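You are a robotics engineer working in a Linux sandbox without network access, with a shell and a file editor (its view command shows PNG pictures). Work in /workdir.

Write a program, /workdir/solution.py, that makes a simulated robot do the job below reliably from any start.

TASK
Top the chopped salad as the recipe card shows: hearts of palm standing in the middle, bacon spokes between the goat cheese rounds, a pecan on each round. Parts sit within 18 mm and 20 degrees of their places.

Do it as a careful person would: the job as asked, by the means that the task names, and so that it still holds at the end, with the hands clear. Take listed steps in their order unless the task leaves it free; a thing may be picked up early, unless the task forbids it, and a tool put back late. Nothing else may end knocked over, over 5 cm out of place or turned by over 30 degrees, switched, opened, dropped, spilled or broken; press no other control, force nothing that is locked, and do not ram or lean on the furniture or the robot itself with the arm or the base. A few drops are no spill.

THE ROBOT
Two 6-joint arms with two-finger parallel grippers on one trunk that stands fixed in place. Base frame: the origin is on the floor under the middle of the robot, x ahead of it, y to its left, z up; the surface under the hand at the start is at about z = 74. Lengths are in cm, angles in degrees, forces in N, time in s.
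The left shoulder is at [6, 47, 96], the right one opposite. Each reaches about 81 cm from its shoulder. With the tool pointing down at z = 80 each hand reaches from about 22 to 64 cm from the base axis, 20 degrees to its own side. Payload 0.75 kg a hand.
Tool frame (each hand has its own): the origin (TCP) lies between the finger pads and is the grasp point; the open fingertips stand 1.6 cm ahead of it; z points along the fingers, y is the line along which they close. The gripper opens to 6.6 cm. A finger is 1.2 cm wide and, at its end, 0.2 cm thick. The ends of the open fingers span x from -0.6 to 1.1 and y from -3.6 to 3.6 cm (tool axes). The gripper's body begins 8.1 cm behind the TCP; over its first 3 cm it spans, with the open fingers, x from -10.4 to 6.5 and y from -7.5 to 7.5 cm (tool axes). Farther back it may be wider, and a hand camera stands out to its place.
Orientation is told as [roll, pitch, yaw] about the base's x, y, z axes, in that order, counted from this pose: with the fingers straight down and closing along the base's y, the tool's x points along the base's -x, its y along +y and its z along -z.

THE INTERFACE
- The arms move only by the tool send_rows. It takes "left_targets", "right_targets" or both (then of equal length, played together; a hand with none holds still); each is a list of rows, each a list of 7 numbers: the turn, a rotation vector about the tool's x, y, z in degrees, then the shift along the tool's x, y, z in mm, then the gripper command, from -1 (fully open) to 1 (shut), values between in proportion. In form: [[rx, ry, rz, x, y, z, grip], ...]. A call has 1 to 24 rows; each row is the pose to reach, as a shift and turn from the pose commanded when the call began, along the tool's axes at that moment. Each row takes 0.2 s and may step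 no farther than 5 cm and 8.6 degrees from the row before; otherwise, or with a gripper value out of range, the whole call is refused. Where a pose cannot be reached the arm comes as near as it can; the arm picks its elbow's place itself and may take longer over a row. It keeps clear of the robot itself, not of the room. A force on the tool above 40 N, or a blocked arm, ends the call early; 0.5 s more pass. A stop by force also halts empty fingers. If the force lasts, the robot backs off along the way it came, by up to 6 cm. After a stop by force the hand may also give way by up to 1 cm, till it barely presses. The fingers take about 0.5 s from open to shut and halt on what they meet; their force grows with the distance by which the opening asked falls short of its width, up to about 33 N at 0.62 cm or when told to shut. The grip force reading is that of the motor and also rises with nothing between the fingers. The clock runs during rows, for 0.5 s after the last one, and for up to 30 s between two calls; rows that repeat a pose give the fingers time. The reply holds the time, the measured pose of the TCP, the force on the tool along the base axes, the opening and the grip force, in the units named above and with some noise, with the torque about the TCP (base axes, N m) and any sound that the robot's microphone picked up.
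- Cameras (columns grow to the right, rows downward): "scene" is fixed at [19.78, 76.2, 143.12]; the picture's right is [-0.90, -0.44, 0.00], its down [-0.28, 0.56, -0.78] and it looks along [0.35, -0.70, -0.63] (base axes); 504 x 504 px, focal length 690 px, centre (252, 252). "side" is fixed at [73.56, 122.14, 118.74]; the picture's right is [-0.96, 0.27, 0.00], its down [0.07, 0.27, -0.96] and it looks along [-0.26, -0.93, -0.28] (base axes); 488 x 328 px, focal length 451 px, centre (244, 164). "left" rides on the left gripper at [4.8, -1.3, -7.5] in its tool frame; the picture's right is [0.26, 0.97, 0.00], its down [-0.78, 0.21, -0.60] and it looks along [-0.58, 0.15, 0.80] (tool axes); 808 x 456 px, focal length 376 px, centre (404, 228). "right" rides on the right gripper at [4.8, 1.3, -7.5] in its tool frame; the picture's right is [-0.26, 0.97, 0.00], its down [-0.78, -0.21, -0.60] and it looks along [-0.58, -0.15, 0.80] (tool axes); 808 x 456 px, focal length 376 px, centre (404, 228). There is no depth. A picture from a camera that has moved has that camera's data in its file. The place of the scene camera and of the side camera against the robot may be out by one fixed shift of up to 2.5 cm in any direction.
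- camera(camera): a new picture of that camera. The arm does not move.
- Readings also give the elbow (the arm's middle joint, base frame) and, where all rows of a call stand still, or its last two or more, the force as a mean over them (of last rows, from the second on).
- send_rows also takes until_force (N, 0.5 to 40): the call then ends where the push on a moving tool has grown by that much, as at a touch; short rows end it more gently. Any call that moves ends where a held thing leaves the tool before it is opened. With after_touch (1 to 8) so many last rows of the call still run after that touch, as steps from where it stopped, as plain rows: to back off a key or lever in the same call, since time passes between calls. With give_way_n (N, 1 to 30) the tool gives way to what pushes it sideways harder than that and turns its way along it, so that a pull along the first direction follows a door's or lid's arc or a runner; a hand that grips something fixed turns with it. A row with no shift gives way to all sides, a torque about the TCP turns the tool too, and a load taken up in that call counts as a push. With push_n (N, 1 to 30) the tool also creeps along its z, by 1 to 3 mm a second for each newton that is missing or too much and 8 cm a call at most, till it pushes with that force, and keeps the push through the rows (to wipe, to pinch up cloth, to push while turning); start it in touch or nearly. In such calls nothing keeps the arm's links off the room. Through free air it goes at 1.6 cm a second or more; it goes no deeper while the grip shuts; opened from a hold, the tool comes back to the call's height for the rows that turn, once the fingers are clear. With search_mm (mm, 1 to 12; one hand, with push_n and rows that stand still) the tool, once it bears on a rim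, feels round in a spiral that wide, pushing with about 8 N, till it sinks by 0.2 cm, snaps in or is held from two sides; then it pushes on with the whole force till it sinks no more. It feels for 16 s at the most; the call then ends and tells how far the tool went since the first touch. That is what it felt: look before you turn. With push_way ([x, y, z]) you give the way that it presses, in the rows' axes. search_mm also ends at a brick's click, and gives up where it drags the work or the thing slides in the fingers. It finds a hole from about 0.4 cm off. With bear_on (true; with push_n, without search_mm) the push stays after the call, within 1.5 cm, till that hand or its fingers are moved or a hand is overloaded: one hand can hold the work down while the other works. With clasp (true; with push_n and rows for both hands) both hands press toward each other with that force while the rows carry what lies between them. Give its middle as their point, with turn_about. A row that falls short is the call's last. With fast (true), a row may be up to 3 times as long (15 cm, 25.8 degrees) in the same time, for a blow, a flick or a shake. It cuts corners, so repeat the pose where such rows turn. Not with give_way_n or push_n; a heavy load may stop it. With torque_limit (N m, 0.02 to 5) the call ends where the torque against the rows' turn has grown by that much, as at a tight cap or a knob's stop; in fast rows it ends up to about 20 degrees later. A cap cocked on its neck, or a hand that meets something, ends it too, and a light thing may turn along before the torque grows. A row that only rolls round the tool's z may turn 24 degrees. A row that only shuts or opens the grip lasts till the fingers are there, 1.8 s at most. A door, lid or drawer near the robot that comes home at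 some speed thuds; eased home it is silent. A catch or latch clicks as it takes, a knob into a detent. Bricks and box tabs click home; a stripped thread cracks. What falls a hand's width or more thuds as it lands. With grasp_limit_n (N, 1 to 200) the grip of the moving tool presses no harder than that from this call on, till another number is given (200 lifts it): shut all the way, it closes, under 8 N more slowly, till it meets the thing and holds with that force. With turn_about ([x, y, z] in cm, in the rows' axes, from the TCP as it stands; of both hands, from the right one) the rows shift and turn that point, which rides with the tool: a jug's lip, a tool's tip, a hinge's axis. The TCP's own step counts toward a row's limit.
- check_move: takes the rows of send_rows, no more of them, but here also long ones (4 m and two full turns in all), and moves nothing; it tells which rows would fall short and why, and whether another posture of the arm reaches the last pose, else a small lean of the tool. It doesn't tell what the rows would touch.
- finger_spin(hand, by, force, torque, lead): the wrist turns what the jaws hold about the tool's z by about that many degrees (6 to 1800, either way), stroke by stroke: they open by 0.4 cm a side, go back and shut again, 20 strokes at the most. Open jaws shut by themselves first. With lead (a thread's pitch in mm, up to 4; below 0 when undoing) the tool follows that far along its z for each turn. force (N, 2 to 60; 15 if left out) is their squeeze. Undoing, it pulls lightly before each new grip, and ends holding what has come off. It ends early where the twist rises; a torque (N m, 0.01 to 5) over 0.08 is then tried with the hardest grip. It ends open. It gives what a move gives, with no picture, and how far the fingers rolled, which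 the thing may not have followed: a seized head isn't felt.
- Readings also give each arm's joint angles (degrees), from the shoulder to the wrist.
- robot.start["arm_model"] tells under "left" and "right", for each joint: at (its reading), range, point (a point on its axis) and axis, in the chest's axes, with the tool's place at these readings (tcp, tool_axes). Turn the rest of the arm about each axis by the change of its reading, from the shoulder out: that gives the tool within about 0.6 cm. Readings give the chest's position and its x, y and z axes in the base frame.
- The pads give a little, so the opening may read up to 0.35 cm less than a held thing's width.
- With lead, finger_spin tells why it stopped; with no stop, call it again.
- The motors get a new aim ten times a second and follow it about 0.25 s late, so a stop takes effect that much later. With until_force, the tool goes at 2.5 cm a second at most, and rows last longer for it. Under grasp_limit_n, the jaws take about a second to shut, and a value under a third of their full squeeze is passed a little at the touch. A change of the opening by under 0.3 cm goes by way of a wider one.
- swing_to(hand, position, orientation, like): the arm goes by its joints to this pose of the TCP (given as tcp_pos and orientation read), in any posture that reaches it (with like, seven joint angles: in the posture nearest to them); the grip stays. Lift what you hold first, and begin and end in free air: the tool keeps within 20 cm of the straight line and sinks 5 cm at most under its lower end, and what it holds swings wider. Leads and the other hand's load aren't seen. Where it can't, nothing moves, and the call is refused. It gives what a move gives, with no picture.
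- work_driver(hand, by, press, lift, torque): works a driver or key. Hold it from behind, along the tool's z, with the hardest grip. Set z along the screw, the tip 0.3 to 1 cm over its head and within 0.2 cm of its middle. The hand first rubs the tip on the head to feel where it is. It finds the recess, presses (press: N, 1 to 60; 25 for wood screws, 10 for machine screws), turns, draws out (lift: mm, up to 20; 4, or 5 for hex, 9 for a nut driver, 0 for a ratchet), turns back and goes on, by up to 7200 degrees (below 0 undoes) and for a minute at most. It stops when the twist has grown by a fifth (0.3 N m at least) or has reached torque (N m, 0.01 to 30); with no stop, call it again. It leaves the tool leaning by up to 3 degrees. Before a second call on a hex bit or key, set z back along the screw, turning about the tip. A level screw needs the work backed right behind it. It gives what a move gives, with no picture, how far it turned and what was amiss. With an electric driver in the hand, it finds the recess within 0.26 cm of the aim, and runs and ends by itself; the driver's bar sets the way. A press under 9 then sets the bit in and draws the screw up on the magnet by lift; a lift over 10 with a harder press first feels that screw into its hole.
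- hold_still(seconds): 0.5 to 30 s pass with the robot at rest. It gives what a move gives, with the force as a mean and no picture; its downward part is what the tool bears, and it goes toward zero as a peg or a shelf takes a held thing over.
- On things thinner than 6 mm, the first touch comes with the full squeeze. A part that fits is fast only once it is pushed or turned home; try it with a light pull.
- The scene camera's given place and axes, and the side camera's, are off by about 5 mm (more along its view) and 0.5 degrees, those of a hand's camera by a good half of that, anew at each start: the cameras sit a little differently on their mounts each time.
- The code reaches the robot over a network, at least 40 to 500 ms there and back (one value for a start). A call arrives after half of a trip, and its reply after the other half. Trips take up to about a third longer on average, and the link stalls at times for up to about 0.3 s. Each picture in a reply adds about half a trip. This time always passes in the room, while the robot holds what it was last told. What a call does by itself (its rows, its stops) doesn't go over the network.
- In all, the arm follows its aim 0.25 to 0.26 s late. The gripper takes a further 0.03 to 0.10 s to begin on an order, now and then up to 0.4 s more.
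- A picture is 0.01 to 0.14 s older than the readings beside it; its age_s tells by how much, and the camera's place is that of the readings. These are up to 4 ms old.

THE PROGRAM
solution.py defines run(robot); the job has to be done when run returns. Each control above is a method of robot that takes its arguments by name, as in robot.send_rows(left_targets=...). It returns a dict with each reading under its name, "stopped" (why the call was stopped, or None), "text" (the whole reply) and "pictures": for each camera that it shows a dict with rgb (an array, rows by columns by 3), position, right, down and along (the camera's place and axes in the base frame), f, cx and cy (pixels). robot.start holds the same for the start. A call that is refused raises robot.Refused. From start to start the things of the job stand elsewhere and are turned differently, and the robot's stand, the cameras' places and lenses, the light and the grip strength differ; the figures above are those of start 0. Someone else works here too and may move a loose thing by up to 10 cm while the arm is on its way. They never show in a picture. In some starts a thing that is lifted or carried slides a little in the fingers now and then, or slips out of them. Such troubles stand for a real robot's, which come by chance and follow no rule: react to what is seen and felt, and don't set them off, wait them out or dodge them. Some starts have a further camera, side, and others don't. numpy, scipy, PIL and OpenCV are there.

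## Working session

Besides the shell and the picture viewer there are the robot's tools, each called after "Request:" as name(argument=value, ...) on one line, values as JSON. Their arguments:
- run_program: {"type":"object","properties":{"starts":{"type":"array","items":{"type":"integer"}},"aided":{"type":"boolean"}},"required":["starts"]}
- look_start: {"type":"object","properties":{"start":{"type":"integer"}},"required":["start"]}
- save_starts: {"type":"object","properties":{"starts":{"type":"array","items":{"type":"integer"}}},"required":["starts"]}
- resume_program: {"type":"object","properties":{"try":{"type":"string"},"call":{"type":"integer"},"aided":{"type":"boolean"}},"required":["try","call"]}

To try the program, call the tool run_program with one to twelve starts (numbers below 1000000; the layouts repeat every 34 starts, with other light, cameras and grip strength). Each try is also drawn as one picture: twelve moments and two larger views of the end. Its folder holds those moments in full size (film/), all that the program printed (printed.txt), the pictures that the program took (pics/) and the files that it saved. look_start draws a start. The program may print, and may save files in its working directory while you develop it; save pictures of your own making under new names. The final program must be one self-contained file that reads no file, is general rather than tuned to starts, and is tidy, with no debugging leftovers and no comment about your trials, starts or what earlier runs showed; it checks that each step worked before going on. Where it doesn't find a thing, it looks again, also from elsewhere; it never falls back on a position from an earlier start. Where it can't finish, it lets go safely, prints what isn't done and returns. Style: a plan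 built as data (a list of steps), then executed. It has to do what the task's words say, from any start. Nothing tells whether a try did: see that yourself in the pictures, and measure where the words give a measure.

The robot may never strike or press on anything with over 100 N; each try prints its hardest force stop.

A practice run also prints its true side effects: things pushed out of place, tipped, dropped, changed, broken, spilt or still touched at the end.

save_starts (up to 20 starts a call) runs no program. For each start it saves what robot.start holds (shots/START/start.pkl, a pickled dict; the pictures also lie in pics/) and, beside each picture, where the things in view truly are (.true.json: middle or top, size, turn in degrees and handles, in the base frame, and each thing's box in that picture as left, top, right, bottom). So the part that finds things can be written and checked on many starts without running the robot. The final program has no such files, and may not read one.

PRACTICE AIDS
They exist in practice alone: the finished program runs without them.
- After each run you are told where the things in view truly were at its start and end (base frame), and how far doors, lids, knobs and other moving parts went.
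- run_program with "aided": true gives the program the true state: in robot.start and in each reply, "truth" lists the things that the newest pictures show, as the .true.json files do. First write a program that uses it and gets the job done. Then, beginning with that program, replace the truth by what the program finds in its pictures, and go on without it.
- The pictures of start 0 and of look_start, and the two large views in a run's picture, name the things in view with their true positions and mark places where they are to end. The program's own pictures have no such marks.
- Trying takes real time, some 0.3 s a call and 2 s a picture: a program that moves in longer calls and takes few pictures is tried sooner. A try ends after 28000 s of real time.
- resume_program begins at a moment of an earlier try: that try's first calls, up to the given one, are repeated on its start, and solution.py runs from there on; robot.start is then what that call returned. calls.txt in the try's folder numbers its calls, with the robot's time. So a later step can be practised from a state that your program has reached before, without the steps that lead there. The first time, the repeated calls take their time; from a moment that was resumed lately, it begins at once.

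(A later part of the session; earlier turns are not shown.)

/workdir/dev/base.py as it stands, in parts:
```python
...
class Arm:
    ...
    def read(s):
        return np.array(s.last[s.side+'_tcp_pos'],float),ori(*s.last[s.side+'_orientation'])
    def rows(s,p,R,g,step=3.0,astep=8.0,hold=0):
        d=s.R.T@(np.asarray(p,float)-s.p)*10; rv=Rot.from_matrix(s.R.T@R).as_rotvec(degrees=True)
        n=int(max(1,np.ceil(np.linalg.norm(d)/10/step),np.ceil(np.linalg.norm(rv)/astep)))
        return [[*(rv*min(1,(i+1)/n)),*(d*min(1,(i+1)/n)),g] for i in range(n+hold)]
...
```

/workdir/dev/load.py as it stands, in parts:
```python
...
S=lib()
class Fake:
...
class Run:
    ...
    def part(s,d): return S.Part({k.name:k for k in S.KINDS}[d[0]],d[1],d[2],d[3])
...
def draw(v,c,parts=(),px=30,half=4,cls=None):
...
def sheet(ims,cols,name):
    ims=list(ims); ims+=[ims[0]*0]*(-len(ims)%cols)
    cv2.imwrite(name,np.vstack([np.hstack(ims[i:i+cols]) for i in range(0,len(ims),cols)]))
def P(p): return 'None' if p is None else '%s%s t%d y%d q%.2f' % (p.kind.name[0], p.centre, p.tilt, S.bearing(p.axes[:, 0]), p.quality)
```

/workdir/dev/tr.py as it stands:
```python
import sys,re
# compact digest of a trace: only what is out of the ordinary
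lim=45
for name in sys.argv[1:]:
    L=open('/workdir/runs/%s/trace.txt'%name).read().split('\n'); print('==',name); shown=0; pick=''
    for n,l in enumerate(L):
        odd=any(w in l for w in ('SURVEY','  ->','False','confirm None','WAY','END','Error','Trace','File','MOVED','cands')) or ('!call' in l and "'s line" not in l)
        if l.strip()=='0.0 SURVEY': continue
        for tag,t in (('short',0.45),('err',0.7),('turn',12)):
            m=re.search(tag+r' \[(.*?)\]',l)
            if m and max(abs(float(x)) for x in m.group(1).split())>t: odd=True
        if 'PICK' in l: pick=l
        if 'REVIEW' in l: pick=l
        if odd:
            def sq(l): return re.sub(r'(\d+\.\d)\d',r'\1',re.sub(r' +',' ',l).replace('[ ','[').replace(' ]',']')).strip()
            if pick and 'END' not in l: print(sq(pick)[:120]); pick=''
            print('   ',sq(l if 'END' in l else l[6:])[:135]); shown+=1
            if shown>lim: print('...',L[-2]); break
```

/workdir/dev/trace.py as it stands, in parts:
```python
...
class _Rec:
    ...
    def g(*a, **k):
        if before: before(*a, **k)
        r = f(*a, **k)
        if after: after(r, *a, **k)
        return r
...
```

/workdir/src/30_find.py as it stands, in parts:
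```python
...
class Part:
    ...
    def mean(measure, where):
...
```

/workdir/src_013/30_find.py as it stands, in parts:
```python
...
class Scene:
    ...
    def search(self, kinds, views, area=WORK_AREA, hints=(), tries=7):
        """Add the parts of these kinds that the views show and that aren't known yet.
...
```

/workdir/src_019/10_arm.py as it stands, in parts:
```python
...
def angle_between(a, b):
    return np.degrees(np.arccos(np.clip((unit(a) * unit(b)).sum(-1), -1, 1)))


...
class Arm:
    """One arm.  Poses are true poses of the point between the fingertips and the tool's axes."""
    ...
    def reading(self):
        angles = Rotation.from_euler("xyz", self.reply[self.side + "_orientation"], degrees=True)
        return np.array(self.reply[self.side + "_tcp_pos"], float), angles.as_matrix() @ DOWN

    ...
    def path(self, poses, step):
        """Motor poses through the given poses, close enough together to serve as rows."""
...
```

```bash
cd /workdir; python3 dev/score.py 020_start{2,9,11,13,16,17}; python3 dev/tr.py 020_start39 020_start20
```

```text
020_start2 OK  h 3/6/2 mm | b 1/5/3 mm 3/4/3 deg | g 11/1/4 mm | c 11/1/11 mm 2/1/5 deg
020_start9 OK  h 3/3/3 mm | b 1/4/4 mm 1/1/1 deg | g 1/2/3 mm | c 9/2/5 mm 5/1/0 deg
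020_start11 OK  h 4/5/5 mm | b 1/3/2 mm 1/2/0 deg | g 1/2/3 mm | c 2/3/7 mm 3/2/4 deg
020_start13 OK  h 4/1/1 mm | b 2/5/3 mm 1/6/0 deg | g 4/3/4 mm | c 13/9/2 mm 1/1/4 deg
020_start16 OK  h 7/1/1 mm | b 5/2/2 mm 1/1/3 deg | g 4/6/4 mm | c 5/6/6 mm 2/0/4 deg
020_start17 OK  h 2/3/4 mm | b 2/1/0 mm 1/0/2 deg | g 5/2/3 mm | c 7/2/3 mm 6/2/1 deg
== 020_start39
414.4 PICK call 180 right cost 4.3 b[63.8 -24.1 74.4] t0 y66 q0.9 => b[62.0 0.5 77.3] t0 y56 q0.0
    ease [62.4 1.0 77.6] lean52 slack 0.4 short [-0.4 0.0 -0.5] calls 4 aim-pose [-0.2 -0.2 -1.2] sup 6.2
827.9 REVIEW
    -> p[42.1 -23.4 75.2] t39 y97 q0.9 TRUE[42.1 -22.9 75.4] t40 y96
914.5 PICK call 412 right cost 3.4 p[43.5 -33.1 75.3] t0 y102 q0.9 => p[55.3 1.0 78.8] t0 y116 q0.0
    !call 427 stopped in row 3 (right hand): the held thing left the tool; the commanded pose is now the measured one [0.8, 0.7, -2.0] w 2.
    cands p[47.6 -1.3 75.7] t31 y60 q0.6 ; p[52.9 2.3 78.9] t0 y79 q0.1
    -> p[47.8 -1.2 75.5] t42 y67 q0.7 TRUE[47.8 -0.8 75.8] t21 y71
1036.3 PICK call 464 right cost 23.1 p[47.8 -1.2 75.5] t42 y67 q0.7 => p[54.7 -10.7 78.8] t0 y-123 q0.0
    ease [48.0 -1.3 75.4] lean12 slack 0.3 short [0.3 -0.5 -0.6] calls 3 aim-pose [-0.0 -0.0 -0.] sup 5.4
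    picked False w 4.8
    -> p[48.0 -1.1 75.5] t44 y67 q0.7 TRUE[47.9 -0.7 75.8] t21 y70
1067.4 PICK call 480 right cost 23.7 p[48.0 -1.1 75.5] t44 y67 q0.7 => p[54.7 -10.7 78.8] t0 y-123 q0.0
    ease [48.2 -1.2 75.4] lean11 slack 1.0 short [0.3 -0.7 -0.8] calls 3 aim-pose [-0.0 -0.0 -0.] sup 11.0
    picked False w 4.9
    cands p[48.0 -1.2 75.5] t44 y66 q0.7 ; p[51.9 -1.7 77.0] t0 y36 q0.6
    -> p[48.0 -1.2 75.5] t44 y66 q0.7 TRUE[48. -0.7 75.8] t21 y71
1102.1 PICK call 496 right cost 23.6 p[48.0 -1.2 75.5] t44 y66 q0.7 => p[54.7 -10.7 78.8] t0 y-123 q0.0
    ease [48.4 -1.2 75.4] lean10 slack 0.8 short [-0.3 -0.2 -0.5] calls 3 aim-pose [-0.7 -0.3 -0.8] sup 4.9
    !call 506 stopped in row 1 (right hand): the held thing left the tool; the commanded pose is now the measured one [1.0, 1.1, 1.1] w 1.7
    picked False w 5.8
    -> p[48.3 -0.4 75.6] t37 y66 q0.7 TRUE[48.2 0. 75.8] t21 y74
1144.5 PICK call 516 right cost 24.4 p[48.3 -0.4 75.6] t37 y66 q0.7 => p[54.7 -10.7 78.8] t0 y-123 q0.0
    !call 524 stopped in row 1 (right hand): the held thing left the tool; the commanded pose is now the measured one [-5.0, -5.5, 6.0] w 1
    picked False w 4.5
    -> p[48.6 0.3 75.6] t30 y74 q0.8 TRUE[48.4 0.9 75.9] t22 y79
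1185.3 PICK call 537 left cost 15.1 p[48.6 0.3 75.6] t30 y74 q0.8 => p[33. 0. 74.4] t0 y150 q0.0
    ease [49. 0.1 75.4] lean14 slack 1.2 short [-0.0 0.2 -0.5] calls 3 aim-pose [0.1 -0.2 -0.4] sup 5.9
    picked False w 5.7
    cands p[57.1 1.5 78.6] t0 y116 q0.9 ; p[48.3 0.0 76.3] t33 y69 q0.7
    -> p[57.1 1.5 78.6] t0 y116 q0.9 TRUE[56.7 2.3 78.9] t0 y117
    -> p[57.0 1.5 78.7] t0 y-60 q0.9 TRUE[56.7 2.3 78.9] t0 y117
1270.2 PICK call 570 right cost 3.4 p[57.0 1.5 78.7] t0 y-60 q0.9 => p[54.7 -10.7 78.8] t0 y-123 q0.0
    ease [55.1 -11.0 79.] lean38 slack 3.7 short [-0.1 -0.1 -1.2] calls 2 aim-pose [-0.1 -0.1 -0.5] sup 6.2
    SET DOWN False
    WAY OUT
    ease [43.4 -29.2 75.5] lean37 slack 19.6 short [-0.2 -0.0 -0.9] calls 2 aim-pose [-0.3 -0.0 -0.2] sup 10.2
    placed True p[42.3 -28.5 75.4] t0 y56 q0.9 err [-12.4 -17.8 -3.3] TRUE[42.9 -28.6 77.1] t0 y57
1328.3 PICK call 594 right cost 0.4 p[42.3 -28.5 75.4] t0 y56 q0.9 => p[54.7 -10.7 78.8] t0 y-123 q0.0
    picked False w 4.5
    -> p[42.8 -28.8 76.8] t0 y56 q0.8 TRUE[43. -28.4 77.1] t0 y56
1361.0 PICK call 609 right cost 0.4 p[42.8 -28.8 76.8] t0 y56 q0.8 => p[54.7 -10.7 78.8] t0 y-123 q0.0
    picked False w 4.5
    -> p[42.8 -28.6 76.8] t0 y53 q0.8 TRUE[43. -28.2 77.1] t0 y54
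1394.5 PICK call 626 right cost 0.7 p[42.8 -28.6 76.8] t0 y53 q0.8 => p[54.7 -10.7 78.8] t0 y-123 q0.0
    placed True p[53.9 -10.5 78.8] t0 y-128 q0.9 err [-0.7 0.2 -0.] TRUE[53.8 -9.9 78.9] t0 y-130
1434.5 REVIEW
    cands g[45.3 -6.2 76.4] t0 y-2 q0.4 ; g[44.0 -10.8 74.7] t0 y-2 q0.4
    SURVEY
    cands g[42.2 -28.7 75.5] t0 y-22 q0.4 ; g[34.0 20. 76.4] t89 y84 q0.4
    -> g[42.1 -28.6 75.5] t0 y-10 q0.4 TRUE[42.3 -28.2 75.8] t0 y23
    cands p[48.3 -0.0 75.9] t21 y74 q0.6 ; p[54.2 -0.1 77.7] t0 y130 q0.3
    -> p[48.3 0.0 76.2] t33 y70 q0.7 TRUE[48.3 0.5 75.9] t21 y94
    -> b[53.1 -1.7 77.1] t0 y-147 q0.9 TRUE[52.8 -1.2 77.3] t0 y-148
1764.1 PICK call 797 left cost 8.4 p[48.3 0.0 76.2] t33 y70 q0.7 => p[33. 0. 74.4] t0 y89 q0.0
    picked False w 5.4
    cands p[48.2 -0.1 76.2] t35 y70 q0.7 ; p[53.9 2.0 77.8] t0 y106 q0.2
    -> p[48.2 -0.1 76.2] t35 y70 q0.7 TRUE[48.2 0.3 75.8] t21 y94
1820.2 PICK call 820 left cost 10.2 p[48.2 -0.1 76.2] t35 y70 q0.7 => p[41. 26. 75.4] t0 y119 q0.0
    picked False w 5.4
    cands p[48.2 0.1 76.2] t34 y68 q0.7 ; p[54.0 2.1 77.1] t0 y89 q0.3
... 2123.9 END cpu 212 pictures 214 calls 941
== 020_start20
217.6 PICK call 93 left cost 1.7 h[68.1 29.6 75.2] t0 y-31 q0.6 => h[44.5 -7.2 78.1] t0 y-82 q0.0
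    ease [44.6 -7.3 78.0] lean29 slack 2.2 short [-0.1 0.2 -0.5] calls 3 aim-pose [-0.0 0. -0.0] sup 9.3
328.9 PICK call 145 right cost 0.9 b[32.2 -44.2 74.3] t0 y-147 q0.8 => b[43.4 1.4 77.3] t0 y97 q0.0
    -> b[66.4 -26.8 75.0] t12 y-8 q0.9 TRUE[66.3 -26.3 75.2] t12 y-9
447.7 PICK call 200 left cost 1.3 g[50.2 20.4 75.8] t0 y-24 q0.8 => g[49.6 -1.1 77.6] t0 y37 q0.0
    ease [50.0 -1.1 77.7] lean30 slack 2.1 short [-0.3 0. -0.6] calls 3 aim-pose [-0.2 0.3 -0.9] sup 5.2
504.6 PICK call 224 left cost 0.4 g[48.6 27.5 75.8] t0 y-28 q0.8 => g[38.1 -2.5 77.6] t0 y157 q0.0
    -> g[48.0 38.9 75.7] t0 y-24 q0.6 TRUE[47.7 39.2 75.8] t0 y67
627.2 PICK call 280 right cost 0.7 p[51.1 -27.0 75.3] t0 y-8 q1.0 => p[49.8 -1.1 78.8] t0 y37 q0.0
    !call 281 None [-2.2, -1.7, 0.0] w 6.6 ['right hand out of reach, approached as far as the arm can: row 7 (row 7: joint 2 at its end (1
746.4 REVIEW
    -> p[49.3 -1.3 79.1] t25 y35 q0.8 TRUE[49.3 -1. 78.9] t0 y-142
779.4 PICK call 355 left cost 9.7 p[49.3 -1.3 79.1] t25 y35 q0.8 => p[28. 3. 74.4] t0 y0 q0.0
    confirm None TRUE[49.3 -1. 78.9] t0 y-142
    picked False w 6.6
    -> p[49.5 -1.3 79.3] t22 y26 q0.8 TRUE[49.3 -1. 78.9] t0 y-142
811.1 PICK call 366 right cost 4.8 p[49.5 -1.3 79.3] t22 y26 q0.8 => p[28. 3. 74.4] t0 y0 q0.0
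    picked False w 4.5
    -> p[50.1 -0.7 79.1] t18 y52 q0.8 TRUE[50.1 -0.6 78.9] t0 y-120
858.6 PICK call 387 left cost 8.1 p[50.1 -0.7 79.1] t18 y52 q0.8 => p[28. 3. 74.4] t0 y0 q0.0
    confirm None TRUE[50.1 -0.6 78.9] t0 y-120
    picked False w 6.6
    -> p[50.3 -0.7 78.9] t0 y60 q0.7 TRUE[50.1 -0.6 78.9] t0 y-120
892.0 PICK call 399 left cost 5.7 p[50.3 -0.7 78.9] t0 y60 q0.7 => p[28. 3. 74.4] t0 y0 q0.0
    ease [27.9 2.5 74.4] lean31 slack 16.9 short [0.1 0.0 -1.1] calls 2 aim-pose [0.0 0. 0.] sup 9.4
    placed True p[27.1 3.3 74.5] t0 y-8 q0.9 err [-0.8 0.3 0.1] TRUE[27.7 3.4 76.1] t0 y171
    cands g[52.7 -14.7 76.8] t0 y-12 q0.3 ; g[43.7 -4.4 80.1] t0 y-20 q0.2
    SURVEY
    cands g[28.0 3.0 75.4] t29 y-17 q0.5 ; g[30.0 0.8 75.5] t40 y-33 q0.4
    cands g[47.0 -16.4 77.4] t79 y-162 q0.4 ; g[30.1 0.8 75.6] t42 y-18 q0.3
    cands g[75.9 -10.1 75.5] t34 y10 q0.5 ; g[54.9 -10.2 77.4] t89 y65 q0.3
    cands g[31.0 1.8 76.2] t38 y-14 q0.4 ; g[56.0 -1.4 77.0] t19 y-36 q0.3
    cands g[56.2 -1.1 76.5] t0 y-20 q0.3 ; g[29.6 0.2 75.6] t40 y-19 q0.3
    2006.5 END cpu 174 pictures 288 calls 870
```

```bash
cd /workdir; grep -n -A32 "^ 914.5 PICK" runs/020_start39/trace.txt | sed -E 's/ +/ /g' | cut -c1-190; cat > /tmp/o4.py <<'E'
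import sys; sys.path.insert(0,'dev')
from load import *
r=Run('020_start39'); ims=[]
for e in [e for e in r.events if e['tag']=='study' and np.linalg.norm(e['part'][1][:2]-[48,-0.5])<2][:6:2]:
    p=r.part(e['part']); print(e['view'],P(p))
    for i in range(e['view']-2,e['view']+1): ims.append(draw(r[i],p.centre,[p],px=40,half=3.5))
r=Run('020_start20')
e=[e for e in r.events if e['tag']=='review'][-1]; p=[r.part(d) for d in e['parts'] if d[0]=='pecan' and d[1][0]>48][0]; print(e['view'],P(p))
for i in range(e['view']-2,e['view']+1): ims.append(draw(r[i],p.centre,[p],px=40,half=3.5))
sheet(ims,6,'/tmp/a.png')
E
OMP_NUM_THREADS=1 python3 /tmp/o4.py
```

```text
154: 914.5 PICK call 412 right cost 3.4 p[ 43.52 -33.16 75.39] t0 y102 q0.99 => p[55.32 1.01 78.85] t0 y116 q0.00
155- 927.9 confirm p[ 43.52 -33.18 75.39] t0 y102 q1.00 TRUE[ 43.8 -32.7 75.5] t0 y103
156- 933.8 ease [ 43.2 -33.25 75.15] lean37 slack 5.0 short [-0.32 -0.07 -0.25] calls 3 aim-pose [-0.4 -0.12 -0.31] sup 12.6
157- 940.5 grip calls 4 slid [-0.83 -0.2 0.63] sup -2.3 g 9.9
158- 940.5 picked True w 3.22
159- 952.1 hold w 3.21 shift [-0.77 0.12 0.06] turn [0. 0. 5.03]
160- 954.2 !call 427 stopped in row 3 (right hand): the held thing left the tool; the commanded pose is now the measured one [0.8, 0.7, -2.0] w 2.01 ['stopped in row 3 (right hand): the held
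161- 957.1 grip calls 2 slid [-0.11 0.09 0.1 ] sup -0.3 g 5.1
162- 957.1 AGAIN call 429 p[55.42 1.52 78.66] t0 y102 q1.00
163- 973.6 study p[55.42 1.52 78.66] t0 y102 q1.00 -> p[52.98 2.38 78.9 ] t0 y79 q0.14 TRUE[47.8 -0.8 75.8] t21 y71
164- 973.6 cands p[47.62 -1.31 75.73] t31 y60 q0.67 ; p[52.98 2.38 78.9 ] t0 y79 q0.14
165- 990.8 study p[47.62 -1.31 75.73] t31 y60 q0.67 -> p[47.86 -1.29 75.57] t42 y67 q0.77 TRUE[47.8 -0.8 75.8] t21 y71
166- 990.8 -> p[47.86 -1.29 75.57] t42 y67 q0.77 TRUE[47.8 -0.8 75.8] t21 y71
167- 990.8 PICK call 445 right cost 3.4 p[ 41.55 -42.33 75.41] t0 y1 q0.97 => p[55.32 1.01 78.85] t0 y116 q0.00
168-1002.7 confirm p[ 41.5 -42.5 75.41] t0 y0 q0.99 TRUE[ 41.8 -42. 75.5] t0 y1
169-1008.8 ease [ 41.51 -42.83 75.15] lean37 slack 16.7 short [-0.05 -0.28 -0.28] calls 3 aim-pose [-0.06 -0. 0.04] sup 9.4
170-1014.3 grip calls 3 slid [-0.58 -0.62 0.11] sup 1.8 g 9.5
171-1014.3 picked True w 3.45
172-1023.4 hold w 3.45 shift [-0.26 -0.02 -0.08] turn [-0. -0. 0.36]
173-1029.3 ease [55.84 1.26 78.95] lean37 slack 2.5 short [-0.08 -0.06 -0.05] calls 3 aim-pose [-0.19 -0.87 -0.67] sup 2.5
174-1036.3 confirm p[55.33 0.85 78.84] t0 y117 q0.96 TRUE[55. 1.6 78.9] t0 y115
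175-1036.3 placed True p[55.33 0.85 78.84] t0 y117 q0.96 err [ 0.02 -0.16 -0.01] TRUE[55. 1.6 78.9] t0 y115
176-1036.3 PICK call 464 right cost 23.1 p[47.86 -1.29 75.57] t42 y67 q0.77 => p[ 54.71 -10.77 78.85] t0 y-123 q0.00
177-1041.4 confirm p[47.84 -1.34 75.55] t42 y69 q0.64 TRUE[47.8 -0.8 75.8] t21 y71
178-1047.2 ease [48.09 -1.37 75.48] lean12 slack 0.3 short [ 0.3 -0.53 -0.67] calls 3 aim-pose [-0.02 -0.03 -0. ] sup 5.4
179-1052.0 picked False w 4.86
180-1052.0 AGAIN call 472 p[47.84 -1.34 75.55] t42 y69 q0.64
181-1067.4 study p[47.84 -1.34 75.55] t42 y69 q0.64 -> p[48.04 -1.16 75.56] t44 y67 q0.76 TRUE[47.9 -0.7 75.8] t21 y70
182-1067.4 -> p[48.04 -1.16 75.56] t44 y67 q0.76 TRUE[47.9 -0.7 75.8] t21 y70
183-1067.4 PICK call 480 right cost 23.7 p[48.04 -1.16 75.56] t44 y67 q0.76 => p[ 54.71 -10.77 78.85] t0 y-123 q0.00
184-1073.5 confirm p[47.97 -1.19 75.57] t44 y68 q0.86 TRUE[47.9 -0.7 75.8] t21 y70
185-1080.2 ease [48.29 -1.25 75.48] lean11 slack 1.0 short [ 0.36 -0.76 -0.81] calls 3 aim-pose [-0.03 -0.03 -0. ] sup 11.0
186-1085.3 picked False w 4.94
90 p[47.86 -1.29 75.57] t42 y67 q0.77
101 p[48.06 -1.2  75.56] t44 y66 q0.73
109 p[48.63  0.36 75.69] t30 y74 q0.83
76 p[49.38 -1.37 79.12] t25 y35 q0.85
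```

View /tmp/a.png

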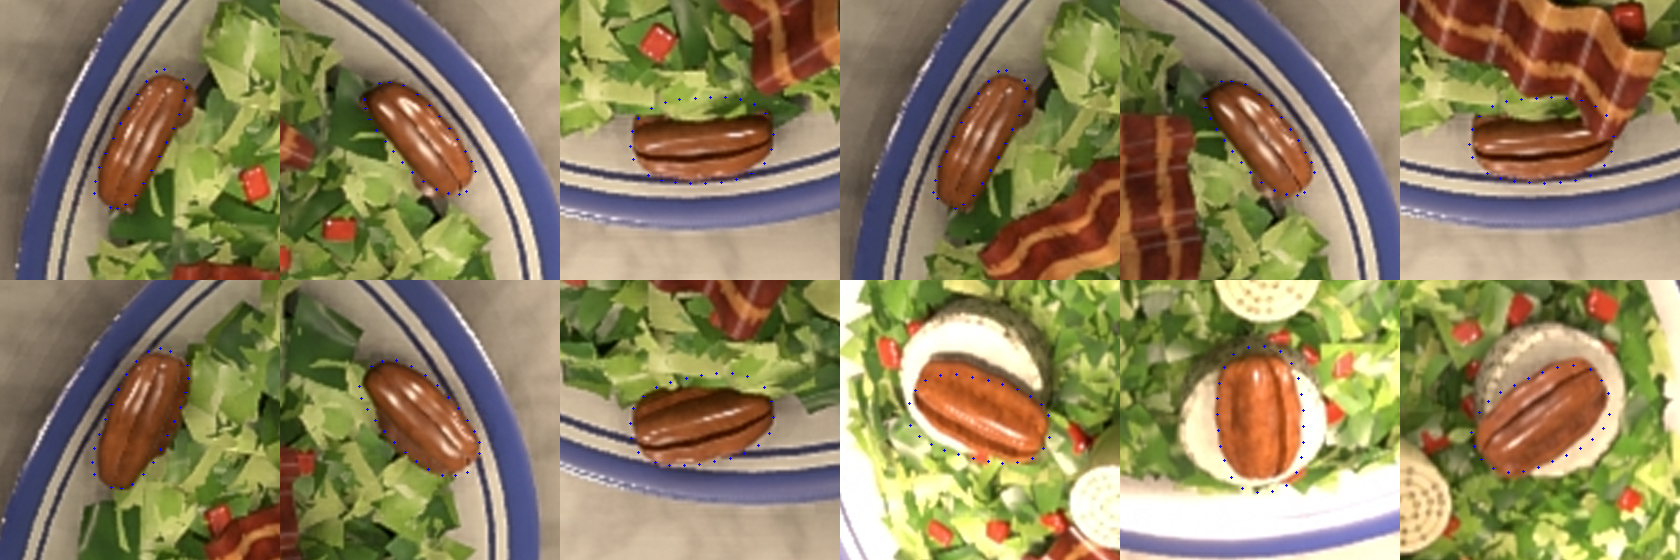

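```bash
cd /workdir; cat > dev/s1.py <<'E'
# picks: support, sliding while gripping, hold error
import sys,re,glob,numpy as np
np.set_printoptions(precision=2,suppress=True,linewidth=200)
def vec(l,t): return np.array(re.search(t+r' \[(.*?)\]',l).group(1).split(),float)
R=[]
for pat in sys.argv[1:]:
  for f in sorted(glob.glob('runs/%s/trace.txt'%pat)):
    L=open(f).read().split('\n')
    for n,l in enumerate(L):
        if 'PICK' in l:
            B=[]
            for m in L[n+1:]:
                if 'PICK' in m or 'REVIEW' in m: break
                B.append(m)
            e=[m for m in B if ' ease ' in m]; g=[m for m in B if 'grip calls' in m]; h=[m for m in B if ' hold ' in m]; p=[m for m in B if 'picked' in m]
            if not e or not g: continue
            R.append(dict(run=f.split('/')[1],call=int(l.split()[3]),arm=l.split()[4][0],kind=re.search(r' (\w)\[',l).group(1),at=vec(e[0],'ease'),lean=int(re.search(r'lean(\d+)',e[0]).group(1)),
              short=vec(e[0],'short'),lag=vec(e[0],'aim-pose'),sup=float(e[0].split()[-1]),slid=vec(g[0],'slid'),sup2=float(re.search(r'sup (\S+)',g[0]).group(1)),
              w=float(p[0].split()[-1]) if p else 0,ok=bool(p) and 'True' in p[0],shift=vec(h[0],'shift') if h else np.zeros(3),drop=any('left the tool' in m for m in B)))
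if __name__=='__main__':
    for k in 'hbgp':
        for name,sel in (('side',lambda r:r['w']<3 or k!='p'),('end',lambda r:r['w']>=3 and k=='p')):
            Q=[r for r in R if r['kind']==k and sel(r)]
            if Q: print(k,name,len(Q),'fail',sum(not r['ok'] for r in Q),'drop',sum(r['drop'] for r in Q),'slid xy pct',np.percentile([np.linalg.norm(r['slid'][:2]) for r in Q],[50,80,95,100]),'z',np.percentile([r['slid'][2] for r in Q],[50,80,95,100]),'sup',np.percentile([r['sup'] for r in Q],[20,50,80,100]),'|shift x|',np.percentile([abs(r['shift'][0]) for r in Q],[50,80,95,100]))
    for r in R:
        if np.linalg.norm(r['slid'])>0.5 or (r['kind']=='p' and r['w']>3): print(r['run'][:3],r['run'][9:],r['call'],r['arm'],r['kind'],r['at'].round(0)[:2],'lean',r['lean'],'short',r['short'],'lag',r['lag'],'sup',r['sup'],r['sup2'],'slid',r['slid'],'w',r['w'],int(r['ok']),'sh',r['shift'],'DROP'*r['drop'])
E
python3 dev/s1.py '018_*' '019_*' '020_*'
```

```text
h side 77 fail 2 drop 0 slid xy pct [0.14 0.24 0.42 0.59] z [-0.02  0.03  0.1   0.25] sup [-0.6   1.    2.48  9.3 ] |shift x| [0.13 0.3  0.49 1.12]
b side 93 fail 7 drop 0 slid xy pct [0.35 0.61 0.82 1.07] z [0.04 0.16 0.89 1.46] sup [ 4.6  7.2 10.6 18.8] |shift x| [0.13 0.29 0.48 0.72]
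g side 78 fail 0 drop 0 slid xy pct [0.21 0.31 0.58 0.68] z [0.01 0.03 0.08 0.21] sup [ 0.04  1.6   3.88 10.1 ] |shift x| [0.14 0.3  0.41 0.62]
p side 70 fail 0 drop 0 slid xy pct [0.32 0.48 0.75 1.04] z [0.04 0.1  0.24 0.61] sup [ 5.4   6.6   8.62 13.6 ] |shift x| [0.11 0.25 0.41 0.73]
p end 27 fail 13 drop 3 slid xy pct [0.38 0.71 0.83 0.85] z [0.11 0.39 0.57 0.63] sup [ 0.9   6.8  10.26 12.6 ] |shift x| [0.   0.17 0.29 0.77]
018 1 220 l g [55. 25.] lean 0 short [-0.03 -0.14  0.08] lag [-0.19 -0.19  0.01] sup 8.5 1.2 slid [-0.58 -0.05  0.03] w 3.71 1 sh [0. 0. 0.] 
018 1 270 l g [55. 44.] lean 6 short [-0.01  0.03  0.07] lag [-0.45  0.76 -0.91] sup 2.4 0.2 slid [-0.5  -0.02  0.03] w 3.7 1 sh [0. 0. 0.] 
018 1 311 r g [33.  0.] lean 14 short [ 0.   -0.14  0.02] lag [ 0.16 -0.39  0.15] sup 10.1 -0.0 slid [-0.06 -0.68  0.12] w 3.66 1 sh [-0.31 -0.08 -0.07] 
018 1 364 r p [ 47. -20.] lean 45 short [-0.51  0.05 -0.23] lag [-0.19 -0.55 -0.27] sup 6.5 2.0 slid [-0.27 -0.16 -0.  ] w 3.44 1 sh [0. 0. 0.] 
018 5 199 r b [ 64. -24.] lean 45 short [-0.25 -0.07 -0.12] lag [-0.7  -0.06 -0.53] sup 6.6 0.8 slid [-0.58 -0.2   0.01] w 2.15 1 sh [-0.19 -0.05 -0.28] 
018 5 222 r b [ 55. -53.] lean 7 short [-0.09 -0.04 -0.23] lag [0. 0. 0.] sup 9.4 -0.1 slid [-0.65 -0.16  0.06] w 2.15 1 sh [ 0.34 -0.14 -0.15] 
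018 5 248 r b [37.  1.] lean 7 short [-0.16 -0.14 -0.13] lag [ 0.16 -0.47  0.27] sup 10.9 1.5 slid [-0.34 -0.54  0.05] w 2.14 1 sh [-0.25  0.01 -0.12] 
018 5 278 l g [48. 24.] lean 0 short [-0.08  0.02  0.14] lag [-0.3   1.13 -0.65] sup 4.6 2.4 slid [-0.37  0.42 -0.01] w 3.68 1 sh [-0.51 -0.09  0.06] 
018 5 426 r p [ 43. -33.] lean 37 short [-0.48 -0.04 -0.25] lag [-0.13  0.04  0.63] sup 7.0 -0.7 slid [-0.56 -0.18  0.34] w 3.42 1 sh [-0.1   0.    0.08] 
018 56 189 r b [ 38. -48.] lean 45 short [-0.15 -0.24 -0.2 ] lag [0. 0. 0.] sup 11.7 1.4 slid [-0.7  -0.55  0.52] w 2.1 1 sh [ 0.56 -0.01 -0.25] 
018 56 403 r p [ 52. -41.] lean 29 short [-0.19 -0.2  -0.27] lag [-0.07 -0.18 -0.23] sup 6.8 0.1 slid [-0.22 -0.32 -0.01] w 3.46 1 sh [-0.16  0.01 -0.05] 
018 56 458 r p [58. -3.] lean 37 short [ 0.08 -0.   -0.01] lag [0.08 0.08 0.  ] sup -0.9 1.0 slid [0.14 0.02 0.01] w 3.65 1 sh [-0.3   0.01 -0.01] 
018 65 174 r b [ 61. -29.] lean 7 short [-0.2  -0.05 -0.13] lag [-0.12 -0.19 -0.32] sup 11.0 1.2 slid [-0.52 -0.19  0.04] w 2.12 1 sh [-0.13  0.01 -0.33] 
018 65 225 r b [ 62. -39.] lean 36 short [-0.29  0.22 -0.19] lag [-0.29 -0.48 -0.88] sup 4.9 1.2 slid [-0.31  0.49 -0.23] w 2.16 1 sh [-0.09 -0.01 -0.24] 
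018 65 267 r b [ 69. -16.] lean 45 short [-0.13 -0.14 -0.19] lag [ 0.02 -0.75 -0.34] sup 7.9 0.4 slid [-0.17 -0.49  0.03] w 2.16 1 sh [-0.27 -0.1   0.09] 
018 65 364 r p [ 49. -33.] lean 0 short [-0.01 -0.05 -0.13] lag [ 0.24  0.19 -0.03] sup 1.7 0.9 slid [0.14 0.1  0.02] w 3.44 1 sh [-0.13 -0.05  0.38] 
019 37 221 r b [ 68. -13.] lean 47 short [-0.14  0.   -0.12] lag [-0.01  0.27  0.04] sup 6.5 0.9 slid [-0.49  0.19 -0.17] w 2.26 1 sh [-0.28 -0.1   0.16] 
019 37 378 r p [ 46. -24.] lean 29 short [-0.32  0.14 -0.15] lag [0.05 0.29 0.33] sup 11.0 -2.0 slid [-0.78  0.2   0.45] w 2.0 1 sh [-0.15 -0.   -0.  ] 
019 39 538 r b [ 64. -24.] lean 45 short [-0.4   0.15 -0.13] lag [-0.57  0.62 -0.45] sup 7.3 1.4 slid [-0.61  0.52  0.05] w 2.14 1 sh [-0.03 -0.03 -0.42] 
019 39 758 r p [ 43. -33.] lean 37 short [-0.18  0.02 -0.27] lag [-0.16  0.3   0.11] sup 11.7 1.4 slid [-0.77 -0.04  0.46] w 5.37 0 sh [0. 0. 0.] 
019 39 776 r p [ 41. -43.] lean 37 short [-0.04 -0.26 -0.27] lag [-0.05 -0.27 -0.26] sup 10.1 1.9 slid [-0.5  -0.52  0.22] w 3.43 1 sh [-0.24 -0.08 -0.41] 
019 40 165 r b [ 30. -39.] lean 37 short [-0.03 -0.12 -0.15] lag [-0.27 -0.22 -0.22] sup 14.7 -2.8 slid [-0.32 -0.45  1.15] w 3.88 0 sh [0. 0. 0.] 
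019 40 183 r b [ 30. -39.] lean 37 short [-0.21 -0.24 -0.27] lag [-0.41 -0.31 -0.33] sup 18.8 -1.0 slid [-0.44 -0.71  1.28] w 3.88 0 sh [0. 0. 0.] 
019 40 199 r b [ 30. -39.] lean 45 short [-0.14 -0.23 -0.26] lag [-0.29 -0.35 -0.33] sup 14.4 -0.7 slid [-0.22 -0.65  1.04] w 4.28 0 sh [0. 0. 0.] 
019 40 215 r b [ 29. -39.] lean 37 short [-0.1  -0.35 -0.26] lag [-0.28 -0.4  -0.18] sup 16.5 -1.0 slid [-0.32 -0.68  1.46] w 4.28 0 sh [0. 0. 0.] 
019 40 231 r b [ 29. -38.] lean 7 short [ 0.09  0.14 -0.17] lag [-0.34  0.23 -0.27] sup 16.4 -1.9 slid [-0.37  0.04  1.42] w 3.92 0 sh [0. 0. 0.] 
019 40 267 r b [ 36. -26.] lean 45 short [ 0.04 -0.31 -0.2 ] lag [-0.   -0.54 -0.93] sup 10.6 1.6 slid [-0.22 -0.78  0.35] w 2.12 1 sh [ 0.33 -0.01 -0.03] 
019 40 287 r b [ 29. -38.] lean 7 short [ 0.22  0.15 -0.2 ] lag [0. 0. 0.] sup 8.8 -0.4 slid [-0.24 -0.07  0.79] w 2.13 1 sh [-0.33  0.05  0.73] 
019 40 309 r b [ 65. -42.] lean 22 short [-0.36  0.29 -0.16] lag [-0.31  1.06 -0.21] sup 9.7 0.9 slid [-0.54  0.56  0.03] w 2.15 1 sh [ 0.26 -0.03  0.24] 
019 40 342 l g [44. 22.] lean 0 short [-0.02 -0.03 -0.05] lag [-0.02 -0.04 -0.05] sup 2.9 -1.0 slid [-0.4   0.42 -0.  ] w 3.69 1 sh [0.04 0.06 0.19] 
019 40 473 r p [ 46. -27.] lean 30 short [-0.03 -0.2  -0.28] lag [-0.07 -0.48 -0.23] sup 7.6 0.8 slid [-0.15 -0.37  0.07] w 3.44 1 sh [-0.17  0.01 -0.05] 
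019 44 169 r b [ 58. -50.] lean 37 short [-0.03  0.    0.19] lag [ 0.22 -0.48  0.2 ] sup 5.7 -0.8 slid [-0.54 -0.12  0.16] w 2.13 1 sh [-0.11 -0.05 -0.5 ] 
019 44 193 r b [ 34. -23.] lean 0 short [ 0.03  0.03 -0.27] lag [ 0.16 -0.04 -0.18] sup 10.6 1.3 slid [-0.34 -0.5   0.18] w 2.16 1 sh [ 0.27 -0.05 -0.38] 
019 44 216 r b [ 67. -32.] lean 18 short [-0.08 -0.39 -0.15] lag [ 0.29 -0.84  0.07] sup 11.1 1.4 slid [-0.37 -1.    0.04] w 2.2 1 sh [-0.72  0.03 -0.2 ] 
019 44 263 r g [33. 10.] lean 45 short [-0.26 -0.22 -0.21] lag [-0.75 -0.22 -0.63] sup 7.7 1.6 slid [-0.33 -0.41 -0.01] w 3.69 1 sh [-0.34  0.    0.5 ] 
019 44 379 r p [ 44. -31.] lean 29 short [-0.06 -0.19 -0.26] lag [-0.01 -0.49 -0.32] sup 10.0 1.6 slid [-0.43 -0.58  0.11] w 3.47 1 sh [-0.27  0.   -0.09] 
019 44 428 r p [ 46. -40.] lean 7 short [-0.39  0.08 -0.08] lag [-0.5  -0.09 -0.77] sup 10.9 0.5 slid [-1.03 -0.11  0.18] w 1.96 1 sh [-0.26 -0.08 -0.09] 
019 49 432 r p [ 53. -20.] lean 11 short [-0.01  0.04 -0.15] lag [ 0.48  0.18 -0.56] sup 6.6 -0.5 slid [0.15 0.07 0.19] w 3.45 1 sh [ 0.09 -0.    0.07] 
019 52 213 r b [ 40. -21.] lean 7 short [ 0.04 -0.03 -0.19] lag [ 0.2  -0.4  -1.14] sup 10.3 2.7 slid [-0.33 -0.54  0.09] w 2.13 1 sh [ 0.34 -0.02  0.12] 
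019 52 346 r p [ 38. -31.] lean 37 short [-0.29  0.12 -0.29] lag [-0.31  0.31 -0.72] sup 13.5 3.1 slid [-0.65  0.12  0.61] w 1.96 1 sh [-0.36  0.   -0.01] 
019 52 367 r p [ 41. -39.] lean 14 short [ 0.22  0.09 -0.2 ] lag [ 0.32  0.44 -0.2 ] sup 9.4 -0.2 slid [-0.5   0.18  0.15] w 2.02 1 sh [-0.04  0.01  0.13] 
019 55 283 r b [ 66. -41.] lean 22 short [-0.28 -0.03 -0.3 ] lag [ 0.05 -0.31 -0.19] sup 7.2 1.7 slid [-0.52 -0.06  0.03] w 2.12 1 sh [-0.29  0.01 -0.09] 
019 57 143 l h [63. 28.] lean 14 short [0.11 0.11 0.32] lag [0.4  0.12 0.98] sup 6.8 -0.2 slid [-0.49  0.19  0.07] w 2.28 1 sh [0.02 0.02 0.05] 
020 11 147 r b [ 39. -39.] lean 0 short [-0.16 -0.11 -0.18] lag [ 0.21 -0.1  -0.71] sup 10.9 0.1 slid [-0.34 -0.18  0.43] w 2.13 1 sh [-0.16 -0.08 -0.04] 
020 11 193 r b [ 29. -15.] lean 0 short [ 0.07 -0.   -0.45] lag [ 0.18 -0.13 -1.14] sup 13.5 0.0 slid [-0.12 -0.62  0.23] w 2.14 1 sh [ 0.12 -0.06  0.25] 
020 11 215 l b [33.  0.] lean 7 short [-0.3   0.15 -0.18] lag [-0.24 -0.26 -0.09] sup 11.6 1.4 slid [-0.78  0.46  0.07] w 2.15 1 sh [-0.66 -0.   -0.19] 
020 11 440 l p [33. -0.] lean 7 short [-0.22  0.14 -0.24] lag [-0.28 -0.43 -0.11] sup 11.4 0.3 slid [-0.37  0.34  0.05] w 2.0 1 sh [0. 0. 0.] 
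020 13 148 l b [33. -9.] lean 45 short [ 0.15  0.25 -0.1 ] lag [ 0.22  0.49 -0.66] sup 3.8 0.5 slid [ 0.28  0.43 -0.01] w 2.15 1 sh [0.08 0.19 0.34] 
020 13 187 r b [ 59. -16.] lean 22 short [-0.37 -0.06 -0.22] lag [-0.51  0.11 -0.31] sup 9.9 2.6 slid [-0.5   0.18  0.06] w 2.14 1 sh [0. 0. 0.] 
020 13 210 r b [ 46. -42.] lean 0 short [-0.02  0.02 -0.23] lag [-0.05  0.01 -0.18] sup 9.8 1.7 slid [-0.59 -0.11  0.16] w 2.12 1 sh [ 0.58 -0.07  0.33] 
020 13 280 l g [58. 35.] lean 29 short [-0.09 -0.04  0.07] lag [-0.09  0.12  0.59] sup 4.7 1.0 slid [-0.53  0.2   0.03] w 3.69 1 sh [ 0.16 -0.01  0.7 ] 
020 13 334 r p [ 46. -16.] lean 37 short [-0.56 -0.04 -0.28] lag [-0.12  0.5  -0.39] sup 4.6 -0.2 slid [-0.35  0.1   0.  ] w 3.46 1 sh [0. 0. 0.] 
020 13 380 l p [33. -0.] lean 7 short [-0.07  0.02 -0.03] lag [-0.49 -0.1  -0.52] sup 8.6 1.1 slid [-0.46  0.24  0.05] w 2.0 1 sh [-0.44  0.08 -0.01] 
020 16 178 r b [ 38. -30.] lean 0 short [-0.19  0.01 -0.17] lag [ 0.28  0.15 -0.68] sup 10.9 0.6 slid [-0.24 -0.24  0.39] w 2.13 1 sh [0.   0.05 0.23] 
020 16 200 l b [33.  0.] lean 0 short [-0.15  0.13 -0.19] lag [ 0.58  0.03 -0.29] sup 10.7 0.1 slid [-0.31  0.55  0.07] w 2.14 1 sh [-0.2  -0.12 -0.41] 
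020 16 224 r b [ 67. -15.] lean 37 short [-0.31  0.14 -0.25] lag [-0.41  0.41 -0.28] sup 12.1 0.1 slid [-0.78  0.13  0.  ] w 2.11 1 sh [-0.17 -0.   -0.23] 
020 16 404 r p [ 46. -23.] lean 29 short [-0.11  0.03 -0.24] lag [-0.35  0.33 -0.64] sup 5.7 0.2 slid [-0.28  0.32  0.43] w 2.0 1 sh [-0.16  0.01  0.54] 
020 16 430 r p [ 46. -13.] lean 0 short [-0.18 -0.26 -0.19] lag [ 0.02 -0.32 -0.62] sup 13.6 1.8 slid [-0.35 -0.48  0.1 ] w 2.0 1 sh [0. 0. 0.] 
020 16 450 l p [33.  0.] lean 7 short [-0.3   0.16 -0.2 ] lag [ 0.19 -0.13 -0.4 ] sup 12.4 1.6 slid [-0.5   0.71  0.09] w 1.99 1 sh [0. 0. 0.] 
020 17 112 r b [ 39. -40.] lean 0 short [ 0.06  0.02 -0.14] lag [ 0.   -0.18 -0.68] sup 8.0 0.8 slid [-0.55 -0.12  0.17] w 2.16 1 sh [-0.06  0.04  0.07] 
020 17 209 r b [ 64. -18.] lean 29 short [-0.09 -0.24 -0.18] lag [ 0.65 -0.68 -0.25] sup 11.4 0.3 slid [-0.37 -0.6   0.06] w 2.13 1 sh [-0.18  0.   -0.14] 
020 2 184 r b [ 59. -19.] lean 14 short [-0.29 -0.06 -0.17] lag [-0.43  0.23 -0.28] sup 10.2 0.9 slid [-0.6 -0.2  0. ] w 2.15 1 sh [-0.1  -0.03 -0.13] 
020 2 227 r b [ 61. -25.] lean 13 short [-0.07 -0.09  0.08] lag [ 0.43 -0.08  0.5 ] sup 8.0 0.2 slid [-0.43 -0.24  0.14] w 2.14 1 sh [-0.36 -0.05 -0.34] 
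020 2 300 l g [66. 49.] lean 7 short [-0.12 -0.09  0.11] lag [-0.07 -0.03  0.11] sup 9.6 1.4 slid [-0.56  0.17  0.03] w 3.7 1 sh [0.39 0.05 0.11] 
020 2 329 r p [ 46. -24.] lean 0 short [-0.26 -0.16 -0.23] lag [ 0.22 -0.4  -0.27] sup 12.5 1.7 slid [-0.5  -0.46  0.19] w 2.01 1 sh [-0.06 -0.09 -0.02] 
020 20 45 l h [41. 15.] lean 22 short [ 0.11 -0.21  0.23] lag [-0.07 -0.26 -0.28] sup 9.3 2.4 slid [-0.58  0.11  0.13] w 2.28 1 sh [-0.73  0.23 -0.22] 
020 20 124 r b [ 53. -44.] lean 14 short [-0.28  0.02 -0.17] lag [-0.13 -0.3  -0.67] sup 12.8 1.3 slid [-0.61 -0.03  0.06] w 2.15 1 sh [-0.29 -0.05  0.02] 
020 20 145 r b [ 32. -44.] lean 14 short [ 0.06  0.06 -0.22] lag [ 0.59 -0.01 -0.36] sup 9.6 -0.7 slid [-0.08 -0.09  0.54] w 2.17 1 sh [-0.19  0.05  0.5 ] 
020 20 280 r p [ 51. -27.] lean 22 short [-0.24 -0.08 -0.22] lag [-0.67 -0.15 -1.  ] sup 6.5 2.7 slid [-0.58 -0.04  0.12] w 1.97 1 sh [ 0.22 -0.04  0.33] 
020 20 302 r p [ 50. -32.] lean 0 short [-0.07 -0.08 -0.2 ] lag [-0.22 -0.27 -0.25] sup 10.2 -1.1 slid [-0.58 -0.18  0.08] w 2.0 1 sh [0. 0. 0.] 
020 20 366 r p [50. -1.] lean 18 short [-0.22 -0.27 -0.15] lag [-0.33 -0.76 -0.82] sup 10.4 -0.8 slid [-0.46 -0.45  0.15] w 4.52 0 sh [0. 0. 0.] 
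020 20 399 l p [51. -1.] lean 45 short [ 0.01 -0.06  0.11] lag [ 0.56 -0.24  0.51] sup 0.5 1.0 slid [ 0.18 -0.12  0.07] w 3.65 1 sh [-0.13  0.03 -0.3 ] 
020 39 303 l g [48. 24.] lean 29 short [ 0.04 -0.04  0.19] lag [ 0.22 -0.23  0.03] sup 9.1 2.5 slid [-0.58  0.08  0.21] w 3.65 1 sh [-0.62  0.04  0.18] 
020 39 412 r p [ 43. -33.] lean 37 short [-0.32 -0.07 -0.25] lag [-0.4  -0.12 -0.31] sup 12.6 -2.3 slid [-0.83 -0.2   0.63] w 3.22 1 sh [-0.77  0.12  0.06] DROP
020 39 445 r p [ 42. -43.] lean 37 short [-0.05 -0.28 -0.28] lag [-0.06 -0.    0.04] sup 9.4 1.8 slid [-0.58 -0.62  0.11] w 3.45 1 sh [-0.26 -0.02 -0.08] 
020 39 496 r p [48. -1.] lean 10 short [-0.36 -0.25 -0.54] lag [-0.78 -0.32 -0.83] sup 4.9 5.4 slid [-0.1  -0.16  0.  ] w 5.8 0 sh [0. 0. 0.] DROP
020 39 516 r p [49. -1.] lean 12 short [-0.29 -0.2  -0.42] lag [-0.39 -0.72 -0.88] sup 9.3 -1.6 slid [-0.13 -0.56  0.4 ] w 4.5 0 sh [0. 0. 0.] DROP
020 39 537 l p [49.  0.] lean 14 short [-0.04  0.24 -0.58] lag [ 0.13 -0.24 -0.46] sup 5.9 2.4 slid [-0.24  0.14  0.59] w 5.74 0 sh [0. 0. 0.] 
020 39 570 r p [57.  2.] lean 37 short [-0.03 -0.08 -0.04] lag [-0.11 -0.27 -0.1 ] sup 0.5 -0.9 slid [ 0.19 -0.08  0.01] w 3.68 1 sh [-0.14 -0.   -0.07] 
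020 39 594 r p [ 44. -28.] lean 14 short [-0.02 -0.03 -0.02] lag [0.53 0.33 0.54] sup 0.0 0.0 slid [0.12 0.17 0.04] w 4.54 0 sh [0. 0. 0.] 
020 39 609 r p [ 43. -29.] lean 14 short [0.01 0.03 0.04] lag [0.4  0.4  0.18] sup -0.7 0.3 slid [0.07 0.14 0.04] w 4.54 0 sh [0. 0. 0.] 
020 39 626 r p [ 43. -29.] lean 14 short [-0.18 -0.18 -0.32] lag [-0.2 -0.2 -0.3] sup 8.4 1.6 slid [-0.41 -0.28  0.11] w 1.96 1 sh [ 0.24 -0.02  0.03] 
020 39 757 r b [53. -2.] lean 29 short [-0.2  -0.12 -0.17] lag [-0.09 -0.78 -0.54] sup 7.7 -0.4 slid [ 0.05 -0.61 -0.01] w 2.15 1 sh [-0.19 -0.07  0.18] 
020 39 797 l p [49. -0.] lean 16 short [-0.16  0.18 -0.15] lag [-0.16  0.28 -0.69] sup 11.1 -1.9 slid [-0.28  0.67  0.46] w 5.41 0 sh [0. 0. 0.] 
020 39 820 l p [49. -0.] lean 14 short [-0.16  0.18 -0.17] lag [ 0.1  0.2 -0.1] sup 7.8 1.5 slid [-0.15  0.36 -0.11] w 5.47 0 sh [0. 0. 0.] 
020 39 839 l p [48.  0.] lean 14 short [-0.18  0.1  -0.07] lag [ 0.07  0.13 -0.3 ] sup 10.9 -0.9 slid [-0.2   0.36  0.52] w 5.4 0 sh [0. 0. 0.] 
020 39 867 l p [48. -1.] lean 11 short [-0.09  0.06 -0.11] lag [-0.25 -0.28 -0.53] sup 0.7 2.4 slid [-0.11 -0.1  -0.14] w 5.43 0 sh [0. 0. 0.] 
020 39 896 l p [48. -0.] lean 14 short [ 0.01  0.02 -0.1 ] lag [ 0.22 -0.05 -0.29] sup 2.4 2.7 slid [ 0.16 -0.04  0.36] w 4.5 0 sh [0. 0. 0.] 
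020 39 918 l p [48. -1.] lean 15 short [-0.27  0.16 -0.17] lag [-0.39 -0.2  -0.64] sup 10.3 2.3 slid [-0.31  0.22  0.2 ] w 4.52 0 sh [0. 0. 0.] 
020 9 120 l b [31.  0.] lean 29 short [-0.18  0.1  -0.22] lag [-0.29  0.03 -0.78] sup 8.8 1.1 slid [-0.5   0.24  0.07] w 2.16 1 sh [-0.24  0.02 -0.19] 
020 9 152 r b [ 55. -18.] lean 10 short [-0.02 -0.23  0.08] lag [ 0.58 -0.91  0.05] sup 8.6 2.1 slid [-0.04 -0.98 -0.  ] w 2.21 1 sh [ 0.2  -0.03 -0.2 ] 
020 9 351 r p [ 39. -16.] lean 22 short [-0.21  0.01 -0.27] lag [-0.08  0.16 -0.4 ] sup 11.2 2.2 slid [-0.83 -0.15  0.03] w 1.98 1 sh [-0.19 -0.04  0.05] 
020 9 373 r p [ 43. -34.] lean 0 short [ 0.02  0.04 -0.25] lag [-0.04 -0.05 -0.26] sup 11.6 1.0 slid [-0.43 -0.21  0.29] w 1.98 1 sh [0.5  0.   0.18] 
```

```bash
cd /workdir; cat > dev/s2.py <<'E'
import sys; sys.path.insert(0,'dev')
from load import *
from numpy.linalg import norm
R=[]
for p in sorted(sum((glob.glob('runs/'+a) for a in sys.argv[1:]),[])):
    d=pickle.load(open(p+'/log.pkl','rb')); arms={k:S.Arm(Fake(d['start']),k) for k in('left','right')}; C=d['calls']
    for i in range(2,len(C)-1):
        k=C[i][1]['rows']; side='left' if 'left_targets' in k else 'right'; rows=k[side+'_targets']
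        if len(rows)==1 and 'grasp_limit_n' in C[i+1][1]['rows'] and 'grasp_limit_n' not in C[i-1][1]['rows']:
            a=arms[side]; st=[]
            for j in (i-1,i,i+1):
                a.reply=C[j][1]; t,ax=a.reading(); st.append((t+ax@S.TIP,a.support))
            out=(st[0][0]-a.shoulder)*[1,1,0]; L=norm(out); out/=L; tan=np.cross(S.UP,out)
            d1=st[1][0]-st[0][0]; d2=st[2][0]-st[0][0]
            R.append([L,norm(rows[0][3:6])/10,st[0][1],st[1][1],st[2][1],d1@out,d1@tan*a.sign,d1[2],d2@out,d2@tan*a.sign,d2[2],S.angle_between(ax[:,2],-S.UP),ax[:,2]@out])
R=np.array(R); print(len(R)); print('L n raise sup0 sup1 sup2 | out tan z (after unload) | out tan z (after grip) | K | out/raise')
for lo,hi in((0,28),(28,35),(35,42),(42,49),(49,56),(56,63),(63,90)):
    Q=R[(R[:,0]>=lo)&(R[:,0]<hi)]
    if len(Q): print(lo,len(Q),Q[:,1:5].mean(0),Q[:,5:8].mean(0),Q[:,8:11].mean(0),np.percentile((Q[:,2]-Q[:,3])/(Q[:,1]-Q[:,7]),[20,50,80]),np.percentile(Q[:,8]/Q[:,1],[20,50,80]), 'sup1 when lifted',Q[Q[:,7]>0.15,3].mean() if (Q[:,7]>0.15).any() else '')
E
OMP_NUM_THREADS=1 python3 dev/s2.py '018_*' '019_*' '020_*'
```

```text
200
L n raise sup0 sup1 sup2 | out tan z (after unload) | out tan z (after grip) | K | out/raise
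0 10 [ 1.32 10.95 -1.94 -0.5 ] [-0.28  0.16  0.69] [-0.37  0.19  0.77] [11.13 18.57 28.35] [-0.53 -0.26 -0.22] sup1 when lifted -2.4388497521987174
28 7 [ 0.99  7.89 -2.31  0.79] [-0.28  0.08  0.16] [-0.34  0.11  0.23] [10.78 12.01 13.93] [-0.58 -0.3  -0.15] sup1 when lifted -2.99198448657371
35 30 [ 1.06  8.49 -0.62  1.18] [-0.3   0.02  0.08] [-0.44  0.05  0.14] [ 7.51  9.49 10.42] [-0.55 -0.44 -0.31] sup1 when lifted -1.0230770528896302
42 39 [0.86 6.9  1.14 1.36] [-0.14 -0.01  0.02] [-0.27 -0.02  0.03] [4.21 7.12 8.41] [-0.46 -0.34 -0.06] sup1 when lifted 
49 63 [0.86 6.9  2.28 1.26] [-0.1  -0.    0.01] [-0.21 -0.02  0.04] [3.83 5.04 6.55] [-0.42 -0.21  0.  ] sup1 when lifted 
56 35 [0.86 6.88 2.83 1.77] [-0.11 -0.01  0.01] [-0.27 -0.06  0.03] [2.04 4.94 6.33] [-0.49 -0.37 -0.05] sup1 when lifted 
63 16 [1.01 8.11 2.53 2.4 ] [-0.13  0.01  0.01] [-0.34  0.08  0.01] [3.55 5.29 6.25] [-0.43 -0.37 -0.18] sup1 when lifted 
```

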